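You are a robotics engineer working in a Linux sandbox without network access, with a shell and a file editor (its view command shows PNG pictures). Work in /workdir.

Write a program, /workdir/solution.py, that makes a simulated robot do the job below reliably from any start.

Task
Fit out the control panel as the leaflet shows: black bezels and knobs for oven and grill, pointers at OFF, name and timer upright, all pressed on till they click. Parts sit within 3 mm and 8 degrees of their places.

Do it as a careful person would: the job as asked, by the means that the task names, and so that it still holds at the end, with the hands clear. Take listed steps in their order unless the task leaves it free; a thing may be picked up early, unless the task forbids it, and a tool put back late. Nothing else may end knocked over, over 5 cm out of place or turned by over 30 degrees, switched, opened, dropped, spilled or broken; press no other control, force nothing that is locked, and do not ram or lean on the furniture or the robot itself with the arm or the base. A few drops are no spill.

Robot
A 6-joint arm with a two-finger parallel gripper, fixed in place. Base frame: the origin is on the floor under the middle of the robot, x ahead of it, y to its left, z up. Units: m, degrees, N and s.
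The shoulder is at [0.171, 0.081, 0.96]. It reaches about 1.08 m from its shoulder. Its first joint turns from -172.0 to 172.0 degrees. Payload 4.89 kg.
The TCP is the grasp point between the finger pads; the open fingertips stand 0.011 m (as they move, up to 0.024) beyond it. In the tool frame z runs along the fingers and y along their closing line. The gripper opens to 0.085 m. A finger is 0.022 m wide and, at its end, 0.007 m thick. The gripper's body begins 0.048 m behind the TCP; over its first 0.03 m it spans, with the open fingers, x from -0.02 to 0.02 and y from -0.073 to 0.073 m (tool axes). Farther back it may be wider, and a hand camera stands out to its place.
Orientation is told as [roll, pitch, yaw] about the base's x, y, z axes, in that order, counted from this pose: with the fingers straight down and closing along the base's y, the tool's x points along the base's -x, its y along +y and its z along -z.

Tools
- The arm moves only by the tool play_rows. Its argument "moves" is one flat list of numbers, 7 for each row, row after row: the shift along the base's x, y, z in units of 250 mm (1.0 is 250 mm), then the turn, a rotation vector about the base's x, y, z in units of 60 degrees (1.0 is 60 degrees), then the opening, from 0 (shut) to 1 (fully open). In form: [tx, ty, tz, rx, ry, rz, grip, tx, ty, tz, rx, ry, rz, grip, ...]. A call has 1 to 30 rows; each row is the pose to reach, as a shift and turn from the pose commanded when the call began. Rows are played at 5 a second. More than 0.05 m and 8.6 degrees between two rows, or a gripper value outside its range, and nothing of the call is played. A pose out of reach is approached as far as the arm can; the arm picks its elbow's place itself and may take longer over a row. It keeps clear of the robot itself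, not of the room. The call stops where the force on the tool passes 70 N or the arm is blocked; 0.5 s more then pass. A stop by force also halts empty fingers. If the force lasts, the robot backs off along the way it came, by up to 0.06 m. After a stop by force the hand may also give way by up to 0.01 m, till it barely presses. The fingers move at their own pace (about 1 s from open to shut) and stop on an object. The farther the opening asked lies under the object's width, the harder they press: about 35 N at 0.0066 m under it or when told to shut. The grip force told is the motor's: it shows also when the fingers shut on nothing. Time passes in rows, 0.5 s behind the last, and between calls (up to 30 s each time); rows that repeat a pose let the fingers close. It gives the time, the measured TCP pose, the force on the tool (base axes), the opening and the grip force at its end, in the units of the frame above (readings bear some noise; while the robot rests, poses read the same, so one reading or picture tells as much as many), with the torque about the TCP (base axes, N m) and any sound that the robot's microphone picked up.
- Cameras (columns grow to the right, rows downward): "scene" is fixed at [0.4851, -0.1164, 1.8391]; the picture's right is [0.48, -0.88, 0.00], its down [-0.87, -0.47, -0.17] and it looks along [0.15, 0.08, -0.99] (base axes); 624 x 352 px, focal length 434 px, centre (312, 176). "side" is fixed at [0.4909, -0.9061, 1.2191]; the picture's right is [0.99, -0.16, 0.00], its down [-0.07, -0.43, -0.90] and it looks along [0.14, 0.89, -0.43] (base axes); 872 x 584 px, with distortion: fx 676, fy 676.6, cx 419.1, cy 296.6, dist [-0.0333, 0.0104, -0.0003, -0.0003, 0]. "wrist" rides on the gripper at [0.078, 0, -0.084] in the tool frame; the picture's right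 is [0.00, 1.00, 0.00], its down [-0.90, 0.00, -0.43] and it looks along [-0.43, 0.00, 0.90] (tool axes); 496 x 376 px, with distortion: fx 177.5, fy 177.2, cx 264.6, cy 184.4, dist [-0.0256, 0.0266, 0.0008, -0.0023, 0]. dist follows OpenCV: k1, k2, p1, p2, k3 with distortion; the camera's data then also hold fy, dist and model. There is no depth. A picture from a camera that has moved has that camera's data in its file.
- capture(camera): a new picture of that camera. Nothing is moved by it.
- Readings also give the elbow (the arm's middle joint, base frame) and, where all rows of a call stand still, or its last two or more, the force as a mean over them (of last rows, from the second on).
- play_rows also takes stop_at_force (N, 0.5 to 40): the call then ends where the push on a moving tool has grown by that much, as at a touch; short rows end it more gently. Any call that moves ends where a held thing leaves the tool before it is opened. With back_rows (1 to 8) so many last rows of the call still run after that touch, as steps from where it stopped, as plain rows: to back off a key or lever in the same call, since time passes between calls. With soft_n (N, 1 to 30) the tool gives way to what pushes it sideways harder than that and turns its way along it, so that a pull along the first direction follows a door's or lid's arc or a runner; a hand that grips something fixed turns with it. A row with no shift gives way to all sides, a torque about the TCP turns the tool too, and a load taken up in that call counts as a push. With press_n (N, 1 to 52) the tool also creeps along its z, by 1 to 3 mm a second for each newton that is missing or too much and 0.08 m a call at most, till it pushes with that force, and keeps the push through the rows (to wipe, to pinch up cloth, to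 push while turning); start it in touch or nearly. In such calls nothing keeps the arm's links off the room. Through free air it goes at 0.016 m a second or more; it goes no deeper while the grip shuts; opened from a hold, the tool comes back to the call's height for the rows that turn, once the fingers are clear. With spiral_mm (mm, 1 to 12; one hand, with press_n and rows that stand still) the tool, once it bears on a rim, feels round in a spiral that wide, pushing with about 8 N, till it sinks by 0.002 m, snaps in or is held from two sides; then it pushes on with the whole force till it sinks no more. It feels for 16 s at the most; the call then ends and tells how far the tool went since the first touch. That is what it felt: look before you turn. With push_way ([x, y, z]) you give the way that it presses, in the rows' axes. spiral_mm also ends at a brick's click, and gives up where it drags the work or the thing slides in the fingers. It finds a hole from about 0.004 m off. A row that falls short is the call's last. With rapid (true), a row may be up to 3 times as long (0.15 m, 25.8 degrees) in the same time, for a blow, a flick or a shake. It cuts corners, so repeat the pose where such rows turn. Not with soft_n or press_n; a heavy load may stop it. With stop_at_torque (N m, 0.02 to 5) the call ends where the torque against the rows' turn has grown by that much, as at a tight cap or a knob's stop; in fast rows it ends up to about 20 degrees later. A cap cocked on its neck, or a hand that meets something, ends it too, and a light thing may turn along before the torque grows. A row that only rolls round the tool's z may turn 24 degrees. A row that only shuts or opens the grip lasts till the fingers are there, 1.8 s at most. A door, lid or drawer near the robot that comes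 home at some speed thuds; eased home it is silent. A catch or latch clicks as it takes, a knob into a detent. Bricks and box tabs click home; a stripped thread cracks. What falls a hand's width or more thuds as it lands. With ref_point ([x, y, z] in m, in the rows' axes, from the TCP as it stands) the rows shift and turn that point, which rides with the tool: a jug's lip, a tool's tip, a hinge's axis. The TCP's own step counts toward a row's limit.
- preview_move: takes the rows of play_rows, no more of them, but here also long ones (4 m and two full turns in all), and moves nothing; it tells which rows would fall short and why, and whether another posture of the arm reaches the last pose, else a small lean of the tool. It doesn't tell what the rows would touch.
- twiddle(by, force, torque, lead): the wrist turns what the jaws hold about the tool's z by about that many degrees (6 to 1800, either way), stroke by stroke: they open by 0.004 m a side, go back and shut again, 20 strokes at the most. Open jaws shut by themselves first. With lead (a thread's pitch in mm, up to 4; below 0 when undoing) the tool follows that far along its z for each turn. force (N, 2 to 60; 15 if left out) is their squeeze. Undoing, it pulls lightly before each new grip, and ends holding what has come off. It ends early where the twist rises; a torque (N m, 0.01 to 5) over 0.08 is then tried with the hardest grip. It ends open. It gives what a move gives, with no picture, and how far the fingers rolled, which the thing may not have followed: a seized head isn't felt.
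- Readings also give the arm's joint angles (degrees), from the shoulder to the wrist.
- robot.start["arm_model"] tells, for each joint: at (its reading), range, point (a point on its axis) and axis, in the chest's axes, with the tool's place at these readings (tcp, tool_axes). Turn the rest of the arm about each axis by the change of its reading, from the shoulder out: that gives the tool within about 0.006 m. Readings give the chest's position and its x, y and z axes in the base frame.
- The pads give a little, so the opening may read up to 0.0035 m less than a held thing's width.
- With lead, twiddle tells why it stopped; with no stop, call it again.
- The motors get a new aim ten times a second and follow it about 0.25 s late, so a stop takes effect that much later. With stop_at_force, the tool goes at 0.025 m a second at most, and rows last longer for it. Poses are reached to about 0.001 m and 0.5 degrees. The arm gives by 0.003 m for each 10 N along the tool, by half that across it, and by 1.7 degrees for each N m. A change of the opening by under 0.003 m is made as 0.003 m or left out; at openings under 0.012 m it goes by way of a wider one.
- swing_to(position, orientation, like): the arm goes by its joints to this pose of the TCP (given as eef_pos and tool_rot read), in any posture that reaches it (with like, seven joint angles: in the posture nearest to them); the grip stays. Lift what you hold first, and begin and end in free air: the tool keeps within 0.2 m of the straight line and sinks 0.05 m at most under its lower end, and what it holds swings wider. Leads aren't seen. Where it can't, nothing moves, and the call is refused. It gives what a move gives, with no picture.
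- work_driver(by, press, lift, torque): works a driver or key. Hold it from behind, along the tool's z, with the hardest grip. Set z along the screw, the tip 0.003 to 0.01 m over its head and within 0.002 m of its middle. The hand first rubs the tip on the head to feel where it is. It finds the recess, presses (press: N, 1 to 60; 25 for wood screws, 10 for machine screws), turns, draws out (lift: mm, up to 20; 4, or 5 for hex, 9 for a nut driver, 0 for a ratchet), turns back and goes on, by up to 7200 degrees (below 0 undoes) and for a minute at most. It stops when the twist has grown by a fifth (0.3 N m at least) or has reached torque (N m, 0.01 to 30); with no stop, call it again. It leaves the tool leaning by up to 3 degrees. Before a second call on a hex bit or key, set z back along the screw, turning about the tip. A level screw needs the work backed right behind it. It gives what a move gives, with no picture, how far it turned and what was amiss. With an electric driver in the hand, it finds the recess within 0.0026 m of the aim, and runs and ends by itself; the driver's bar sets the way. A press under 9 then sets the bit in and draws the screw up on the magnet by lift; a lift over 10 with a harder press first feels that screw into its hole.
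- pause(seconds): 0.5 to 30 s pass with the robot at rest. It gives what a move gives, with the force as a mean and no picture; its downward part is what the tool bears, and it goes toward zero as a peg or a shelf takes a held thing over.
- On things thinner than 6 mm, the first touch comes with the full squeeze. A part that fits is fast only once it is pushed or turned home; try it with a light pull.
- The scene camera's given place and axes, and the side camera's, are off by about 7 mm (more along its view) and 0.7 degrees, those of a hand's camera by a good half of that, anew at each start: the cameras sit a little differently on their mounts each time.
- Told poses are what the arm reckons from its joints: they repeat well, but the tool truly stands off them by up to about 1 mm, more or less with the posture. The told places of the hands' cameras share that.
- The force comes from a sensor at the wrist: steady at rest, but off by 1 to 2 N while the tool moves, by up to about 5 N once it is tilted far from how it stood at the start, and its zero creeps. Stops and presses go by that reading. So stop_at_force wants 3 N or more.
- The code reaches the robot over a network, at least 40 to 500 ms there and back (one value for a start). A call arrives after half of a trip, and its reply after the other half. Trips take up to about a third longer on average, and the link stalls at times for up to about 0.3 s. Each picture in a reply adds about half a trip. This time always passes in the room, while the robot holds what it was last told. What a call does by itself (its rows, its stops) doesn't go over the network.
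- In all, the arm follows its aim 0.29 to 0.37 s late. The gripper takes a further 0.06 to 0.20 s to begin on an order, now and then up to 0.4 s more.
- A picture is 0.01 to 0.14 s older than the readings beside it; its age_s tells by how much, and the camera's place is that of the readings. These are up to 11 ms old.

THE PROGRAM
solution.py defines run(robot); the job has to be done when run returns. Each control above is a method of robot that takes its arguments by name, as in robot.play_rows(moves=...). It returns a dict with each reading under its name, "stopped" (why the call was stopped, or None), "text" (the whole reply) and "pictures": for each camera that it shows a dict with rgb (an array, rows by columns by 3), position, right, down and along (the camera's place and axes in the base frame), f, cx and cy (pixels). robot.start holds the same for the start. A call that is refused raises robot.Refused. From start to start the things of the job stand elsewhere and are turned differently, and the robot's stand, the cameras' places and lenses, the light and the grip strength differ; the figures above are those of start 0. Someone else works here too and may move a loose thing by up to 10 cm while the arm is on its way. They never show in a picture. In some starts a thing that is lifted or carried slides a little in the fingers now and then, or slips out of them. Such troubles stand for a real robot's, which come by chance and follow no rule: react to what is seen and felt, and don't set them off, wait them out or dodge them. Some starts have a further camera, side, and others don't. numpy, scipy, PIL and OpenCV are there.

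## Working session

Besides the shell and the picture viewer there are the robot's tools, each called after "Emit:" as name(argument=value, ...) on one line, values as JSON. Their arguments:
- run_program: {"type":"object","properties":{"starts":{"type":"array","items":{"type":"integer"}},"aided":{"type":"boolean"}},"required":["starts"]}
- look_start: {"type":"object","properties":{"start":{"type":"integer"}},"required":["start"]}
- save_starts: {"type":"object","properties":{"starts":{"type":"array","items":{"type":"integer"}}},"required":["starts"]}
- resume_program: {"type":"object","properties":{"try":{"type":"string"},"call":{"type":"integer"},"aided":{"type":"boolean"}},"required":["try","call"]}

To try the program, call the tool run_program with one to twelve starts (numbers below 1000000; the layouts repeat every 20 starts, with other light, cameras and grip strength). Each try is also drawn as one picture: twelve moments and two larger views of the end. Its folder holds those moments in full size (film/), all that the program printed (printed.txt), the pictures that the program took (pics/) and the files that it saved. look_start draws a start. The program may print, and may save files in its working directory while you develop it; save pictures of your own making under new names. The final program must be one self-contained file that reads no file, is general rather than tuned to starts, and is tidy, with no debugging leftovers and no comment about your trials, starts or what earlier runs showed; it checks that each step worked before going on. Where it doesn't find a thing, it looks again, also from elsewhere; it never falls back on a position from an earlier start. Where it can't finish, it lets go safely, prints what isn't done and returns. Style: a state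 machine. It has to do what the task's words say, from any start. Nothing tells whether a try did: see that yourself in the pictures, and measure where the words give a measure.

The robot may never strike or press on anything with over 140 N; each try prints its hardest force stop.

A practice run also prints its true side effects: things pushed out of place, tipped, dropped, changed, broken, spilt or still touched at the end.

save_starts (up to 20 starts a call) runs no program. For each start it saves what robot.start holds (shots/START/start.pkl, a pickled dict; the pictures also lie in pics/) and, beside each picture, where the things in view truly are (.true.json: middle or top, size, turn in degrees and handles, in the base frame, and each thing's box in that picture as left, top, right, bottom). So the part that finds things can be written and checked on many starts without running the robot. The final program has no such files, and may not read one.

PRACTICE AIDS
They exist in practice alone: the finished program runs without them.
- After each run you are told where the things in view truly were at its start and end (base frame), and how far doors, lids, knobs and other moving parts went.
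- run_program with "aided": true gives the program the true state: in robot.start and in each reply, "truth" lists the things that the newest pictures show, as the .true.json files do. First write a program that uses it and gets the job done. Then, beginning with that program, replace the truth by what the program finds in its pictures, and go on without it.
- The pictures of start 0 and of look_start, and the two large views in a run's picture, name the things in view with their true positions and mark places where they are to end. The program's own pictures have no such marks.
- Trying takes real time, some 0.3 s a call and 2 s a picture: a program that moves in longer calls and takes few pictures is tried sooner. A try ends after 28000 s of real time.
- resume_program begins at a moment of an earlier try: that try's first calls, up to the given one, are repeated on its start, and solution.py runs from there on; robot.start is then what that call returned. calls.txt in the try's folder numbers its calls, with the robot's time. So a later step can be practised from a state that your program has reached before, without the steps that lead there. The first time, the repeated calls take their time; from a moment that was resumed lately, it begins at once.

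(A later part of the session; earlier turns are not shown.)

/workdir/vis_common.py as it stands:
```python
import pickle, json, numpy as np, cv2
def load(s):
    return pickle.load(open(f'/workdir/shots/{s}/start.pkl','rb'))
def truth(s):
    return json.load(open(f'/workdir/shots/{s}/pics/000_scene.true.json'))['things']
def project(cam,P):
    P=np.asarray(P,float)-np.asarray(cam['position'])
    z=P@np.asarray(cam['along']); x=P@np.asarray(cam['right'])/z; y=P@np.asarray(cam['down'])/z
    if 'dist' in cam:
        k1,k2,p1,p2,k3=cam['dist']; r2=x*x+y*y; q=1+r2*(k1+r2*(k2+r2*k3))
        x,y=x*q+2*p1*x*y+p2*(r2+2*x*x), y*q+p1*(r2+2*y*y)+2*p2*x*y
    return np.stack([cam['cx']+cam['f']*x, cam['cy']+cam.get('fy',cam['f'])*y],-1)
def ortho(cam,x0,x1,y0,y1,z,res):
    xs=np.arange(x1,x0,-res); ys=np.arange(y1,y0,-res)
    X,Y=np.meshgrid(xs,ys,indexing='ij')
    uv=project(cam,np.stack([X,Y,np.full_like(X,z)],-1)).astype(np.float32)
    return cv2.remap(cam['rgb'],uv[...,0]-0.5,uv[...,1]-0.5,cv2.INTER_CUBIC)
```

```bash
mkdir -p /workdir/src; cd /workdir/src; cat > 00_head.py <<'E'
"""Fit out a cooker's control panel: button, timer, lamps and name, then bezels and frame, then knobs.

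The hand camera is calibrated on the panel's print, every part is located in 6 degrees of freedom
by fitting its model to several pictures, and a planner picks collision-free grasps, setting a part
down in between where it has to be turned over.  Lengths are in metres, angles in degrees unless named.
"""
import math
from dataclasses import dataclass, field

import cv2
import numpy as np
from scipy.optimize import least_squares
from scipy.spatial import ConvexHull
from scipy.spatial.transform import Rotation

cv2.setNumThreads(1)

MM = 0.001
UP = np.array([0.0, 0.0, 1.0])
TABLE_TOP, TRAY_TOP, PANEL_TOP = 0.740, 0.752, 0.778


# ---------------------------------------------------------------- poses (4 x 4 matrices)

def turn(axis, degrees):
    return Rotation.from_rotvec(unit(np.asarray(axis, float)) * math.radians(degrees)).as_matrix()


def pose_of(position=(0, 0, 0), rotation=np.eye(3)):
    position, rotation = np.asarray(position, float), np.asarray(rotation, float)
    pose = np.zeros(np.broadcast_shapes(position.shape[:-1], rotation.shape[:-2]) + (4, 4))
    pose[..., :3, :3], pose[..., :3, 3], pose[..., 3, 3] = rotation, position, 1
    return pose


def flat_pose(x, y, z, yaw):
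    return pose_of((x, y, z), turn(UP, yaw))


def shifted(pose, by):
    pose = pose.copy()
    pose[..., :3, 3] += by
    return pose


def inverse(pose):
    back = np.swapaxes(pose[..., :3, :3], -1, -2)
    return pose_of(-(back @ pose[..., :3, 3:])[..., 0], back)


def apply(pose, points):
    """Points (n x 3) moved by one pose, or by each of a stack of poses."""
    points = np.asarray(points, float)
    if pose.ndim == 2:
        return points @ pose[:3, :3].T + pose[:3, 3]
    return points @ np.swapaxes(pose[:, :3, :3], 1, 2) + pose[:, None, :3, 3]


def unit(vectors):
    return vectors / np.maximum(np.linalg.norm(vectors, axis=-1, keepdims=True), 1e-12)


def angle_between(a, b):
    return math.degrees(math.acos(float(np.clip(unit(a) @ unit(b), -1, 1))))


def yaw_of(pose):
    return math.degrees(math.atan2(pose[1, 0], pose[0, 0]))


def gap(a, b):
    """Distance and angle between two poses."""
    angle = Rotation.from_matrix(a[:3, :3].T @ b[:3, :3]).magnitude()
    return float(np.linalg.norm(a[:3, 3] - b[:3, 3])), math.degrees(angle)

E
cat > 10_arm.py <<'E'

# ---------------------------------------------------------------- arm and hand

TOOL_DOWN = np.diag([-1.0, 1.0, -1.0])
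SHOULDER = np.array([0.06, 0.0, 0.96])
UPPER_ARM, FOREARM, SIDE_OFFSET, WRIST_LINK, TOOL_LENGTH = 0.425, 0.392, 0.134, 0.100, 0.242
FULL_OPENING, PAD_HALF_WIDTH, PAD_LENGTH, PAD_THICKNESS = 0.085, 0.011, 0.0375, 0.0075
CAMERA_IN_TOOL = np.array([0.078, 0.0, -0.084])


def fingertip(opening):
    """How far the fingertips stand beyond the TCP."""
    return np.sqrt(0.0575 ** 2 - (opening / 2 - 0.0057) ** 2) - 0.033


def hand_solids(opening):
    """Corner points of the convex pieces of the hand, in the tool frame; the two pads come first."""
    y, z = opening / 2, float(fingertip(opening))
    swing = math.atan2(y - 0.0057, z + 0.033) - 0.70
    ky = 0.0306 + 0.0315 * math.cos(swing) + 0.0038 * math.sin(swing)
    kz = -0.0835 - 0.0315 * math.sin(swing) - 0.0038 * math.cos(swing)
    outlines = [
        (PAD_HALF_WIDTH, [(y, z), (y + PAD_THICKNESS, z), (y + PAD_THICKNESS, z - PAD_LENGTH), (y, z - PAD_LENGTH)]),
        (0.008, [(y + 0.0075, z - 0.006), (y + 0.013, z - 0.007), (y + 0.015, z - 0.036), (y + 0.0075, z - 0.038)]),
        (0.0195, [(y + 0.001, z - 0.041), (y + 0.006, z - 0.038), (y + 0.014, z - 0.041), (y + 0.014, z - 0.049),
                  (0.019, -0.081), (0.007, -0.081), (0.007, -0.074)]),
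        (0.0145, [(y + 0.008, z - 0.038), (y + 0.030, z - 0.045), (y + 0.032, z - 0.052), (ky + 0.007, kz + 0.002),
                  (ky, kz - 0.007), (ky - 0.012, kz), (y + 0.012, z - 0.052)])]
    solids = [np.array([(sx * half, side * a, b) for sx in (-1, 1) for a, b in outline])
              for half, outline in outlines for side in (-1, 1)]
    palm = [(0.020, -0.047), (0.043, -0.080), (0.037, -0.095)]
    return solids + [np.array([(sx * 0.012, side * a, b) for sx in (-1, 1) for side in (-1, 1) for a, b in palm])]


def posture(tool):
    """Inverse kinematics of one or many tool poses: the wrist's angles (radians), elbow bend, wrist points."""
    along, across = tool[..., :3, 2], tool[..., :3, 0]
    wrist = tool[..., :3, 3] - TOOL_LENGTH * along - SHOULDER
    radius = np.maximum(np.hypot(wrist[..., 0], wrist[..., 1]), SIDE_OFFSET)
    heading = np.arctan2(wrist[..., 1], wrist[..., 0]) - np.arcsin(SIDE_OFFSET / radius)
    ahead = np.stack([np.cos(heading), np.sin(heading), 0 * heading], -1)
    left = np.cross(UP, ahead)
    pitch = np.arctan2(-(along * ahead).sum(-1), -along[..., 2])
    link = ahead * np.cos(pitch)[..., None] - UP * np.sin(pitch)[..., None]
    roll = np.arctan2((np.cross(across, link) * along).sum(-1), -(across * link).sum(-1))
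    forearm_end = wrist - WRIST_LINK * link - SIDE_OFFSET * left
    bend = ((forearm_end ** 2).sum(-1) - UPPER_ARM ** 2 - FOREARM ** 2) / (2 * UPPER_ARM * FOREARM)
    angles = np.stack([heading, pitch, np.arcsin(np.clip((along * left).sum(-1), -1, 1)), roll], -1)
    joints = np.stack([wrist, forearm_end + SIDE_OFFSET * left, forearm_end], -2) + SHOULDER
    return angles, np.degrees(np.arccos(np.clip(bend, -1, 1))), joints


def orientation(angles):
    """The tool's rotation for the wrist angles that posture() gives."""
    return Rotation.from_euler("ZYX", angles[..., :3]).as_matrix() @ TOOL_DOWN @ \
        Rotation.from_rotvec(angles[..., 3:] * UP).as_matrix()


def reachable(tool, least_bend=18):
    angles, bend, _ = posture(tool)
    return (bend > least_bend) & (bend < 145) & (np.abs(angles[..., 3]) < math.radians(168))


def leaning_pose(point, offset, yaw, least_bend=28):
    """The tool pose that has its point `offset` at `point`, leaning outward no more than the reach asks."""
    sideways = np.cross(np.asarray(point) - SHOULDER, UP)
    for lean in range(0, 50, 2):
        rotation = turn(sideways, lean) @ turn(UP, yaw) @ TOOL_DOWN
        tool = pose_of(point - rotation @ offset, rotation)
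        if reachable(tool, least_bend):
            return tool
    return None


class Arm:
    """Moves the tool to absolute poses and keeps the newest readings."""

    def __init__(self, robot):
        self.robot, self.grip, self.clicks = robot, 1.0, 0
        self.read(robot.start)
        self.commanded = self.tool.copy()

    def read(self, reply):
        rotation = Rotation.from_euler("xyz", reply["tool_rot"], degrees=True).as_matrix() @ TOOL_DOWN
        self.tool = pose_of(reply["eef_pos"], rotation)
        self.opening, self.squeeze = reply["gripper_width"], reply["finger_force"]
        self.force, self.stopped = np.array(reply["force"]), reply["stopped"]
        self.clicks += sum(line.startswith("heard") and ("snap" in line or "click" in line)
                           for line in reply["text"].splitlines())

    def play(self, poses, **options):
        """One call of play_rows through these poses; True if it ran to its end."""
        moves = []
        for pose in poses:
            twist = Rotation.from_matrix(pose[:3, :3] @ self.commanded[:3, :3].T).as_rotvec(degrees=True)
            moves += [*((pose[:3, 3] - self.commanded[:3, 3]) / 0.25), *(twist / 60), self.grip]
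        self.read(self.robot.play_rows(moves=[float(value) for value in moves], **options))
        distance, angle = gap(self.tool, poses[-1])
        followed = not self.stopped and "press_n" not in options and distance < 1.2 * MM and angle < 1.0
        self.commanded = (poses[-1] if followed else self.tool).copy()
        return not self.stopped

    @staticmethod
    def line(start, goal, step=0.045):
        """Poses along a straight line, the wrist turning the way that keeps it within its range."""
        first, last = posture(start)[0], posture(goal)[0]
        count = max(1, math.ceil(gap(start, goal)[0] / step))
        while True:
            share = np.linspace(0, 1, count + 1)[:, None]
            poses = pose_of(start[:3, 3] + share * (goal[:3, 3] - start[:3, 3]),
                            orientation(first + share * (last - first)))
            if max(gap(a, b)[1] for a, b in zip(poses, poses[1:])) < 8:
                return list(poses[1:])
            count += 1

    def move(self, goal, step=0.045, **options):
        """Go straight to a pose; False if something stopped the move."""
        poses = self.line(self.commanded, goal, step)
        while poses:
            chunk, poses = poses[:30], poses[30:]
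            if not self.play(chunk, **options):
                return False
        return True

    def set_opening(self, opening):
        self.grip = float(np.clip(opening / FULL_OPENING, 0, 1))

    def move_fingers(self, opening):
        self.set_opening(opening)
        self.play([self.commanded])

E
cat > 20_view.py <<'E'

# ---------------------------------------------------------------- pictures

class View:
    """A picture with its camera.  Hand pictures share `mount`, the correction of the camera's told place."""

    def __init__(self, picture, tool=None, opening=0.0, mount=None):
        self.rgb = np.ascontiguousarray(picture["rgb"], np.uint8)
        axes = np.array([picture["right"], picture["down"], picture["along"]], float).T
        self.told = pose_of(picture["position"], Rotation.from_matrix(axes).as_matrix())
        self.focal = np.array([picture["f"], picture.get("fy", picture["f"])], float)
        self.centre = np.array([picture["cx"], picture["cy"]], float) - 0.5
        self.dist = np.array(picture.get("dist", np.zeros(5)), float)
        self.tool, self.opening, self.mount = tool, opening, mount
        self.cover = None

    @property
    def camera(self):
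        return self.told if self.mount is None else self.told @ self.mount

    def project(self, points, camera=None):
        """Pixels of world points; points far outside the field of view land off the picture."""
        local = apply(inverse(self.camera if camera is None else camera), points)
        depth = np.maximum(local[..., 2], 1e-6)
        x, y = np.clip(local[..., 0] / depth, -3, 3), np.clip(local[..., 1] / depth, -3, 3)
        k1, k2, p1, p2, k3 = self.dist
        r2 = x * x + y * y
        radial = 1 + r2 * (k1 + r2 * (k2 + r2 * k3))
        bent = np.stack([x * radial + 2 * p1 * x * y + p2 * (r2 + 2 * x * x),
                         y * radial + p1 * (r2 + 2 * y * y) + 2 * p2 * x * y], -1)
        return bent * self.focal + self.centre

    def hand_cover(self):
        """Mask of the pixels in which the hand shows."""
        if self.cover is None:
            self.cover = np.zeros(self.rgb.shape[:2], np.uint8)
            for solid in hand_solids(self.opening) if self.tool is not None else []:
                points = apply(self.tool, ((solid[:, None] + solid[None]) / 2).reshape(-1, 3))
                corners = np.round(np.clip(self.project(points), -2000, 2000)).astype(np.int32)
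                cv2.fillConvexPoly(self.cover, cv2.convexHull(corners), 1)
            self.cover = cv2.dilate(self.cover, np.ones((7, 7), np.uint8))
            self.cover[:2], self.cover[-2:], self.cover[:, :2], self.cover[:, -2:] = 1, 1, 1, 1
        return self.cover

    def sample(self, points):
        """Colours at a grid of world points, and whether each of them is in clear sight."""
        pixels = np.clip(self.project(points), -9, 2000).astype(np.float32)
        colours = cv2.remap(self.rgb, pixels, None, cv2.INTER_CUBIC, borderMode=cv2.BORDER_REPLICATE)
        return colours, cv2.remap(self.hand_cover(), pixels, None, cv2.INTER_NEAREST, borderValue=1) == 0


def plane_grid(pose, half_x, half_y, step):
    """World points on the xy plane of a pose: rows run along its y, columns along its x."""
    nx, ny = round(half_x / step), round(half_y / step)
    x, y = np.meshgrid(np.arange(-nx, nx + 1) * step, np.arange(-ny, ny + 1) * step)
    return apply(pose, np.stack([x, y, 0 * x], -1))


def find_rectangle(evidence, grid, size, yaws, top):
    """Pose and score of the rectangle that has the most evidence inside it and the least around it."""
    step = float(np.linalg.norm(grid[0, 1] - grid[0, 0]))
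    reach = size[0] / 2 + 0.04
    best = (-np.inf, None)
    for yaw in yaws:
        local = np.abs(plane_grid(flat_pose(0, 0, 0, -yaw), reach, reach, step))
        outside = np.maximum(local[..., 0] - size[0] / 2, local[..., 1] - size[1] / 2)
        kernel = np.clip(-outside / step * 2, -1, 1) * (outside < 0.02)
        score = cv2.filter2D(evidence, -1, kernel.astype(np.float32), borderType=cv2.BORDER_CONSTANT)
        row, column = np.unravel_index(score.argmax(), score.shape)
        if score[row, column] > best[0]:
            best = (score[row, column], flat_pose(*grid[row, column, :2], top, yaw))
    return best[1], best[0] * step ** 2 / (size[0] * size[1])


def colour_evidence(views, grid, test):
    """Mean vote of the views, from -1 to 1, that a grid point has a colour."""
    total, count = np.zeros(grid.shape[:2], np.float32), np.zeros(grid.shape[:2], np.float32)
    for view in views:
        colours, seen = view.sample(grid)
        colours = colours.astype(np.float32)
        seen &= colours.sum(-1) > 90
        total += np.clip(test(*np.moveaxis(colours / (colours.sum(-1, keepdims=True) + 1), -1, 0)), -1, 1) * seen
        count += seen
    return total / np.maximum(count, 1)

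E
cat > 30_panel.py <<'E'

# ---------------------------------------------------------------- the panel and the camera's calibration

PANEL_SIZE = (0.598, 0.140)
SPINDLES = np.array([-260, -190, -120, -50, 20, 190, 260]) * MM
SPINDLE_ROW = -20 * MM
PRINT_HEIGHT = 0.3 * MM
# The white print as (x, y, half width, half height) in the panel's frame: ticks, OFFs, names.
PRINT = np.array([(x, 10.0, 1.2, 3.0) for x in SPINDLES / MM] +
                 [(x - 0.9, 19.6, 11.0, 4.0) for x in SPINDLES / MM] +
                 [(-120.0, -58.0, 19.5, 3.5), (103.7, -58.0, 16.0, 3.5), (190.4, -58.0, 14.0, 3.5),
                  (258.4, -58.0, 14.0, 3.5)]) * MM
LONG_PRINT = np.array([(x, -58.0, 27.0, 3.5) for x in (-260, -190, -50, 20)]) * MM


def find_panel(views):
    """Rough pose of the blue panel, or None."""
    grid = plane_grid(flat_pose(0.8, 0, PANEL_TOP, 0), 0.5, 0.7, 0.005)
    blue = colour_evidence(views, grid, lambda r, g, b: np.minimum(b - g + 0.045, b - r + 0.11) / 0.03)
    pose, score = find_rectangle(blue, grid, PANEL_SIZE, range(-115, -64), PANEL_TOP)
    return pose if score > 0.4 else None


def read_print(view, panel, search):
    """Where the pieces of print show in a view: (index into PRINT, pixel) for those in clear sight."""
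    step, half_x, half_y = 0.5 * MM, 0.33, 0.10
    plane = panel @ pose_of((0, 0, PRINT_HEIGHT))
    grid = plane_grid(plane, half_x, half_y, step)
    colours, seen = view.sample(grid)
    rays = grid - view.camera[:3, 3]
    seen &= np.linalg.norm(rays, axis=-1) ** 2 < 0.42 * -rays[..., 2]
    red = np.ascontiguousarray(colours[..., 0])
    ground = cv2.medianBlur(red, 41).astype(np.float32)
    white = (red - ground) / (ground + 8) * seen

    def window(x, y, half_width, half_height):
        return (slice(max(0, round((y - half_height + half_y) / step)), round((y + half_height + half_y) / step) + 1),
                slice(max(0, round((x - half_width + half_x) / step)), round((x + half_width + half_x) / step) + 1))

    layout = np.zeros_like(white)
    for piece in np.vstack([PRINT, LONG_PRINT]):
        layout[window(*piece)] = 1
    layout -= cv2.blur(layout, (21, 21))
    n = round(search / step)
    match = cv2.matchTemplate(np.clip(white, 0, 0.6), layout[n:-n, n:-n], cv2.TM_CCORR)
    shift = (np.array(np.unravel_index(match.argmax(), match.shape))[::-1] - n) * step
    found = []
    for index, (x, y, half_width, half_height) in enumerate(PRINT):
        spot = expected = np.array([x, y]) + shift
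        for _ in range(4):
            rows, columns = window(*spot, half_width + 3.5 * MM, half_height + 1.7 * MM)
            patch = white[rows, columns]
            if not seen[rows, columns].all() or patch.max() < 0.15 or patch.min() < -0.45:
                break
            weights = np.clip(patch - 0.15 * patch.max(), 0, None)
            moments = cv2.moments(weights)
            spot = np.array([columns.start + moments["m10"] / moments["m00"],
                             rows.start + moments["m01"] / moments["m00"]]) * step - (half_x, half_y)
        else:
            clean_border = np.concatenate([weights[:, 0], weights[:, -1]]).mean() < 0.05 * weights.max()
            if clean_border and np.linalg.norm(spot - expected) < min(search, 5 * MM):
                found.append((index, view.project(apply(plane, [*spot, 0]))))
    return found


def fit_panel(views, panel, searches, mount=None):
    """Refine the panel's pose on its print, and with it `mount` (in place) if that is given.

    Returns the pose and the number of sightings that agree with it."""
    marks = np.column_stack([PRINT[:, :2], np.full(len(PRINT), PRINT_HEIGHT)])
    agreeing = 0
    for search in searches:
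        sightings = [(view, read_print(view, panel, search)) for view in views]
        sightings = [(view, [i for i, _ in found], np.array([p for _, p in found]))
                     for view, found in sightings if len(found) >= 2]
        if not sightings:
            return panel, 0

        def unpack(x):
            change = np.eye(4) if mount is None else pose_of(x[3:6], Rotation.from_rotvec(x[6:]).as_matrix())
            return panel @ flat_pose(x[0], x[1], 0, math.degrees(x[2])), change

        def misfit(x):
            pose, change = unpack(x)
            errors = [(view.project(apply(pose, marks[indices]), view.camera @ change) - pixels).ravel()
                      for view, indices, pixels in sightings]
            return np.concatenate(errors + [x * 10])

        fit = least_squares(misfit, np.zeros(3 if mount is None else 9), loss="cauchy", f_scale=search / 0.012,
                            x_scale=MM)
        panel, change = unpack(fit.x)
        if mount is not None:
            mount[:] = mount @ change
        agreeing = int((np.linalg.norm(fit.fun[:-len(fit.x)].reshape(-1, 2), axis=1) < 1.0).sum())
    return panel, agreeing

E
cat > /workdir/dev_survey.py <<'E'
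import pickle
def run(robot):
    arm=Arm(robot); mount=np.eye(4); out=[]
    def shot(tag):
        pic=robot.capture(camera='wrist')['pictures']['wrist']; out.append((tag,pic,arm.tool.copy(),arm.opening)); return View(pic,arm.tool.copy(),arm.opening,mount)
    arm.move(pose_of((0.6,-0.05,1.05),TOOL_DOWN))
    v=[shot('high'),View(robot.start['pictures']['scene'])]
    panel=find_panel(v); print(np.round(panel[:2,3],3),yaw_of(panel))
    def row(tag,us,v,z,yaw):
        for u in us:
            p=apply(panel,[u,v,0]); p[2]=z
            t=leaning_pose(p,CAMERA_IN_TOOL,yaw+yaw_of(panel)+90)
            if not arm.move(t): print('stopped',tag,u,arm.stopped)
            shot(tag)
    row('C',np.linspace(-0.31,0.21,5),-0.03,0.94,-90)
    row('A',np.linspace(0.45,-0.48,10),-0.27,0.94,-90)
    row('B',np.linspace(-0.40,0.53,10),-0.14,0.94,90)
    row('D',np.linspace(0.31,-0.21,5),-0.01,0.98,90)
    pickle.dump((panel,out),open('out.pkl','wb'))
E
cd /workdir; cat src/[0-3]*.py dev_survey.py > solution.py; python3 - <<'E'
import sys; sys.path.insert(0,'/workdir')
from solution import *
from vis_common import load, truth
for s in range(20):
    d=load(s); p=find_panel([View(d['pictures']['scene'])]); t=truth(s)[0]
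    T=pose_of(d['eef_pos'],Rotation.from_euler('xyz',d['tool_rot'],degrees=True).as_matrix()@TOOL_DOWN)
    a,b,_=posture(T)
    print(s, None if p is None else (np.round((p[:2,3]-t['centre'][:2])*1e3),round(yaw_of(p)-t['yaw'])), np.round(np.degrees(a),1),round(float(b),1),d['joint angles'][3],d['joint angles'][6], np.abs(orientation(a)-T[:3,:3]).max()<1e-9)
T=pose_of((0.7,0.1,0.9),turn((1,2,0),35)@turn(UP,70)@TOOL_DOWN); print(np.abs(orientation(posture(T)[0])-T[:3,:3]).max())
E
```

```text
0 (array([21., 13.]), 0) [-53.9  -0.    0.  -53.9] 117.5 117.5 -53.9 True
1 (array([  6., -14.]), 0) [4.4 0.1 0.  4.5] 103.6 103.5 4.4 True
2 (array([3., 6.]), 1) [-64.4  -0.    0.  -64.4] 95.8 95.8 -64.4 True
3 (array([ -3., -16.]), 0) [-54.1  -0.    0.  -54.1] 94.2 94.1 -54.1 True
4 (array([ 11., -11.]), 0) [-69.   -0.1  -0.  -69.1] 116.1 116.1 -69.2 True
5 (array([ 0., -2.]), 0) [-71.7  -0.    0.  -71.6] 89.9 89.9 -71.7 True
6 (array([  8., -13.]), -1) [-72.4   0.   -0.1 -72.5] 107.3 107.3 -72.5 True
7 (array([ -6., -10.]), 0) [-33.3  -0.1  -0.1 -33.4] 102.4 102.4 -33.4 True
8 (array([-4.,  4.]), -1) [-58.6  -0.    0.  -58.6] 96.7 96.8 -58.5 True
9 (array([-9., -7.]), -1) [-60.1  -0.    0.  -60.1] 114.6 114.6 -60.1 True
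10 (array([  1., -14.]), 1) [-35.2   0.   -0.1 -35.4] 93.9 93.8 -35.3 True
11 (array([-6.,  0.]), 0) [-74.1  -0.    0.  -74.2] 95.8 95.8 -74.2 True
12 (array([-1.,  1.]), 0) [-49.  -0.   0. -49.] 93.4 93.4 -49.1 True
13 (array([14., -2.]), -1) [-11.7  -0.    0.  -11.8] 97.3 97.3 -11.7 True
14 (array([-4., -2.]), -1) [-75.6  -0.    0.  -75.6] 107.3 107.2 -75.6 True
15 (array([3., 7.]), 1) [-39.2  -0.1  -0.1 -39.3] 109.5 109.6 -39.2 True
16 (array([-10.,  12.]), -1) [25.8 -0.1 -0.  25.7] 106.6 106.6 25.6 True
17 (array([-3., -1.]), 0) [-55.6  -0.1   0.  -55.6] 112.1 112.0 -55.6 True
18 (array([ 4., 14.]), 0) [-25.1  -0.    0.  -25.2] 111.3 111.3 -25.2 True
19 (array([-8., -1.]), 1) [-55.6  -0.1  -0.1 -55.7] 106.3 106.3 -55.6 True
2.220446049250313e-16
```

```bash
cd /workdir; ls; wc -l src/*.py dev_survey.py
```

```text
base.py
cal12.pkl
cal4.pkl
calib0.py
calib1.py
dev_survey.py
hand0.py
pics
runs
shots
solution.py
src
start0
t1.py
t2.py
t3.py
t4.py
v
vis_common.py
   75 src/00_head.py
  131 src/10_arm.py
   85 src/20_view.py
   96 src/30_panel.py
   19 dev_survey.py
  406 total
```

```bash
cd /workdir; cat src/00_head.py src/10_arm.py
```

```text
"""Fit out a cooker's control panel: button, timer, lamps and name, then bezels and frame, then knobs.

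The hand camera is calibrated on the panel's print, every part is located in 6 degrees of freedom
by fitting its model to several pictures, and a planner picks collision-free grasps, setting a part
down in between where it has to be turned over.  Lengths are in metres, angles in degrees unless named.
"""
import math
from dataclasses import dataclass, field

import cv2
import numpy as np
from scipy.optimize import least_squares
from scipy.spatial import ConvexHull
from scipy.spatial.transform import Rotation

cv2.setNumThreads(1)

MM = 0.001
UP = np.array([0.0, 0.0, 1.0])
TABLE_TOP, TRAY_TOP, PANEL_TOP = 0.740, 0.752, 0.778


# ---------------------------------------------------------------- poses (4 x 4 matrices)

def turn(axis, degrees):
    return Rotation.from_rotvec(unit(np.asarray(axis, float)) * math.radians(degrees)).as_matrix()


def pose_of(position=(0, 0, 0), rotation=np.eye(3)):
    position, rotation = np.asarray(position, float), np.asarray(rotation, float)
    pose = np.zeros(np.broadcast_shapes(position.shape[:-1], rotation.shape[:-2]) + (4, 4))
    pose[..., :3, :3], pose[..., :3, 3], pose[..., 3, 3] = rotation, position, 1
    return pose


def flat_pose(x, y, z, yaw):
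    return pose_of((x, y, z), turn(UP, yaw))


def shifted(pose, by):
    pose = pose.copy()
    pose[..., :3, 3] += by
    return pose


def inverse(pose):
    back = np.swapaxes(pose[..., :3, :3], -1, -2)
    return pose_of(-(back @ pose[..., :3, 3:])[..., 0], back)


def apply(pose, points):
    """Points (n x 3) moved by one pose, or by each of a stack of poses."""
    points = np.asarray(points, float)
    if pose.ndim == 2:
        return points @ pose[:3, :3].T + pose[:3, 3]
    return points @ np.swapaxes(pose[:, :3, :3], 1, 2) + pose[:, None, :3, 3]


def unit(vectors):
    return vectors / np.maximum(np.linalg.norm(vectors, axis=-1, keepdims=True), 1e-12)


def angle_between(a, b):
    return math.degrees(math.acos(float(np.clip(unit(a) @ unit(b), -1, 1))))


def yaw_of(pose):
    return math.degrees(math.atan2(pose[1, 0], pose[0, 0]))


def gap(a, b):
    """Distance and angle between two poses."""
    angle = Rotation.from_matrix(a[:3, :3].T @ b[:3, :3]).magnitude()
    return float(np.linalg.norm(a[:3, 3] - b[:3, 3])), math.degrees(angle)


# ---------------------------------------------------------------- arm and hand

TOOL_DOWN = np.diag([-1.0, 1.0, -1.0])
SHOULDER = np.array([0.06, 0.0, 0.96])
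UPPER_ARM, FOREARM, SIDE_OFFSET, WRIST_LINK, TOOL_LENGTH = 0.425, 0.392, 0.134, 0.100, 0.242
FULL_OPENING, PAD_HALF_WIDTH, PAD_LENGTH, PAD_THICKNESS = 0.085, 0.011, 0.0375, 0.0075
CAMERA_IN_TOOL = np.array([0.078, 0.0, -0.084])


def fingertip(opening):
    """How far the fingertips stand beyond the TCP."""
    return np.sqrt(0.0575 ** 2 - (opening / 2 - 0.0057) ** 2) - 0.033


def hand_solids(opening):
    """Corner points of the convex pieces of the hand, in the tool frame; the two pads come first."""
    y, z = opening / 2, float(fingertip(opening))
    swing = math.atan2(y - 0.0057, z + 0.033) - 0.70
    ky = 0.0306 + 0.0315 * math.cos(swing) + 0.0038 * math.sin(swing)
    kz = -0.0835 - 0.0315 * math.sin(swing) - 0.0038 * math.cos(swing)
    outlines = [
        (PAD_HALF_WIDTH, [(y, z), (y + PAD_THICKNESS, z), (y + PAD_THICKNESS, z - PAD_LENGTH), (y, z - PAD_LENGTH)]),
        (0.008, [(y + 0.0075, z - 0.006), (y + 0.013, z - 0.007), (y + 0.015, z - 0.036), (y + 0.0075, z - 0.038)]),
        (0.0195, [(y + 0.001, z - 0.041), (y + 0.006, z - 0.038), (y + 0.014, z - 0.041), (y + 0.014, z - 0.049),
                  (0.019, -0.081), (0.007, -0.081), (0.007, -0.074)]),
        (0.0145, [(y + 0.008, z - 0.038), (y + 0.030, z - 0.045), (y + 0.032, z - 0.052), (ky + 0.007, kz + 0.002),
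                  (ky, kz - 0.007), (ky - 0.012, kz), (y + 0.012, z - 0.052)])]
    solids = [np.array([(sx * half, side * a, b) for sx in (-1, 1) for a, b in outline])
              for half, outline in outlines for side in (-1, 1)]
    palm = [(0.020, -0.047), (0.043, -0.080), (0.037, -0.095)]
    return solids + [np.array([(sx * 0.012, side * a, b) for sx in (-1, 1) for side in (-1, 1) for a, b in palm])]


def posture(tool):
    """Inverse kinematics of one or many tool poses: the wrist's angles (radians), elbow bend, wrist points."""
    along, across = tool[..., :3, 2], tool[..., :3, 0]
    wrist = tool[..., :3, 3] - TOOL_LENGTH * along - SHOULDER
    radius = np.maximum(np.hypot(wrist[..., 0], wrist[..., 1]), SIDE_OFFSET)
    heading = np.arctan2(wrist[..., 1], wrist[..., 0]) - np.arcsin(SIDE_OFFSET / radius)
    ahead = np.stack([np.cos(heading), np.sin(heading), 0 * heading], -1)
    left = np.cross(UP, ahead)
    pitch = np.arctan2(-(along * ahead).sum(-1), -along[..., 2])
    link = ahead * np.cos(pitch)[..., None] - UP * np.sin(pitch)[..., None]
    roll = np.arctan2((np.cross(across, link) * along).sum(-1), -(across * link).sum(-1))
    forearm_end = wrist - WRIST_LINK * link - SIDE_OFFSET * left
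    bend = ((forearm_end ** 2).sum(-1) - UPPER_ARM ** 2 - FOREARM ** 2) / (2 * UPPER_ARM * FOREARM)
    angles = np.stack([heading, pitch, np.arcsin(np.clip((along * left).sum(-1), -1, 1)), roll], -1)
    joints = np.stack([wrist, forearm_end + SIDE_OFFSET * left, forearm_end], -2) + SHOULDER
    return angles, np.degrees(np.arccos(np.clip(bend, -1, 1))), joints


def orientation(angles):
    """The tool's rotation for the wrist angles that posture() gives."""
    return Rotation.from_euler("ZYX", angles[..., :3]).as_matrix() @ TOOL_DOWN @ \
        Rotation.from_rotvec(angles[..., 3:] * UP).as_matrix()


def reachable(tool, least_bend=18):
    angles, bend, _ = posture(tool)
    return (bend > least_bend) & (bend < 145) & (np.abs(angles[..., 3]) < math.radians(168))


def leaning_pose(point, offset, yaw, least_bend=28):
    """The tool pose that has its point `offset` at `point`, leaning outward no more than the reach asks."""
    sideways = np.cross(np.asarray(point) - SHOULDER, UP)
    for lean in range(0, 50, 2):
        rotation = turn(sideways, lean) @ turn(UP, yaw) @ TOOL_DOWN
        tool = pose_of(point - rotation @ offset, rotation)
        if reachable(tool, least_bend):
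            return tool
    return None


class Arm:
    """Moves the tool to absolute poses and keeps the newest readings."""

    def __init__(self, robot):
        self.robot, self.grip, self.clicks = robot, 1.0, 0
        self.read(robot.start)
        self.commanded = self.tool.copy()

    def read(self, reply):
        rotation = Rotation.from_euler("xyz", reply["tool_rot"], degrees=True).as_matrix() @ TOOL_DOWN
        self.tool = pose_of(reply["eef_pos"], rotation)
        self.opening, self.squeeze = reply["gripper_width"], reply["finger_force"]
        self.force, self.stopped = np.array(reply["force"]), reply["stopped"]
        self.clicks += sum(line.startswith("heard") and ("snap" in line or "click" in line)
                           for line in reply["text"].splitlines())

    def play(self, poses, **options):
        """One call of play_rows through these poses; True if it ran to its end."""
        moves = []
        for pose in poses:
            twist = Rotation.from_matrix(pose[:3, :3] @ self.commanded[:3, :3].T).as_rotvec(degrees=True)
            moves += [*((pose[:3, 3] - self.commanded[:3, 3]) / 0.25), *(twist / 60), self.grip]
        self.read(self.robot.play_rows(moves=[float(value) for value in moves], **options))
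        distance, angle = gap(self.tool, poses[-1])
        followed = not self.stopped and "press_n" not in options and distance < 1.2 * MM and angle < 1.0
        self.commanded = (poses[-1] if followed else self.tool).copy()
        return not self.stopped

    @staticmethod
    def line(start, goal, step=0.045):
        """Poses along a straight line, the wrist turning the way that keeps it within its range."""
        first, last = posture(start)[0], posture(goal)[0]
        count = max(1, math.ceil(gap(start, goal)[0] / step))
        while True:
            share = np.linspace(0, 1, count + 1)[:, None]
            poses = pose_of(start[:3, 3] + share * (goal[:3, 3] - start[:3, 3]),
                            orientation(first + share * (last - first)))
            if max(gap(a, b)[1] for a, b in zip(poses, poses[1:])) < 8:
                return list(poses[1:])
            count += 1

    def move(self, goal, step=0.045, **options):
        """Go straight to a pose; False if something stopped the move."""
        poses = self.line(self.commanded, goal, step)
        while poses:
            chunk, poses = poses[:30], poses[30:]
            if not self.play(chunk, **options):
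                return False
        return True

    def set_opening(self, opening):
        self.grip = float(np.clip(opening / FULL_OPENING, 0, 1))

    def move_fingers(self, opening):
        self.set_opening(opening)
        self.play([self.commanded])
```

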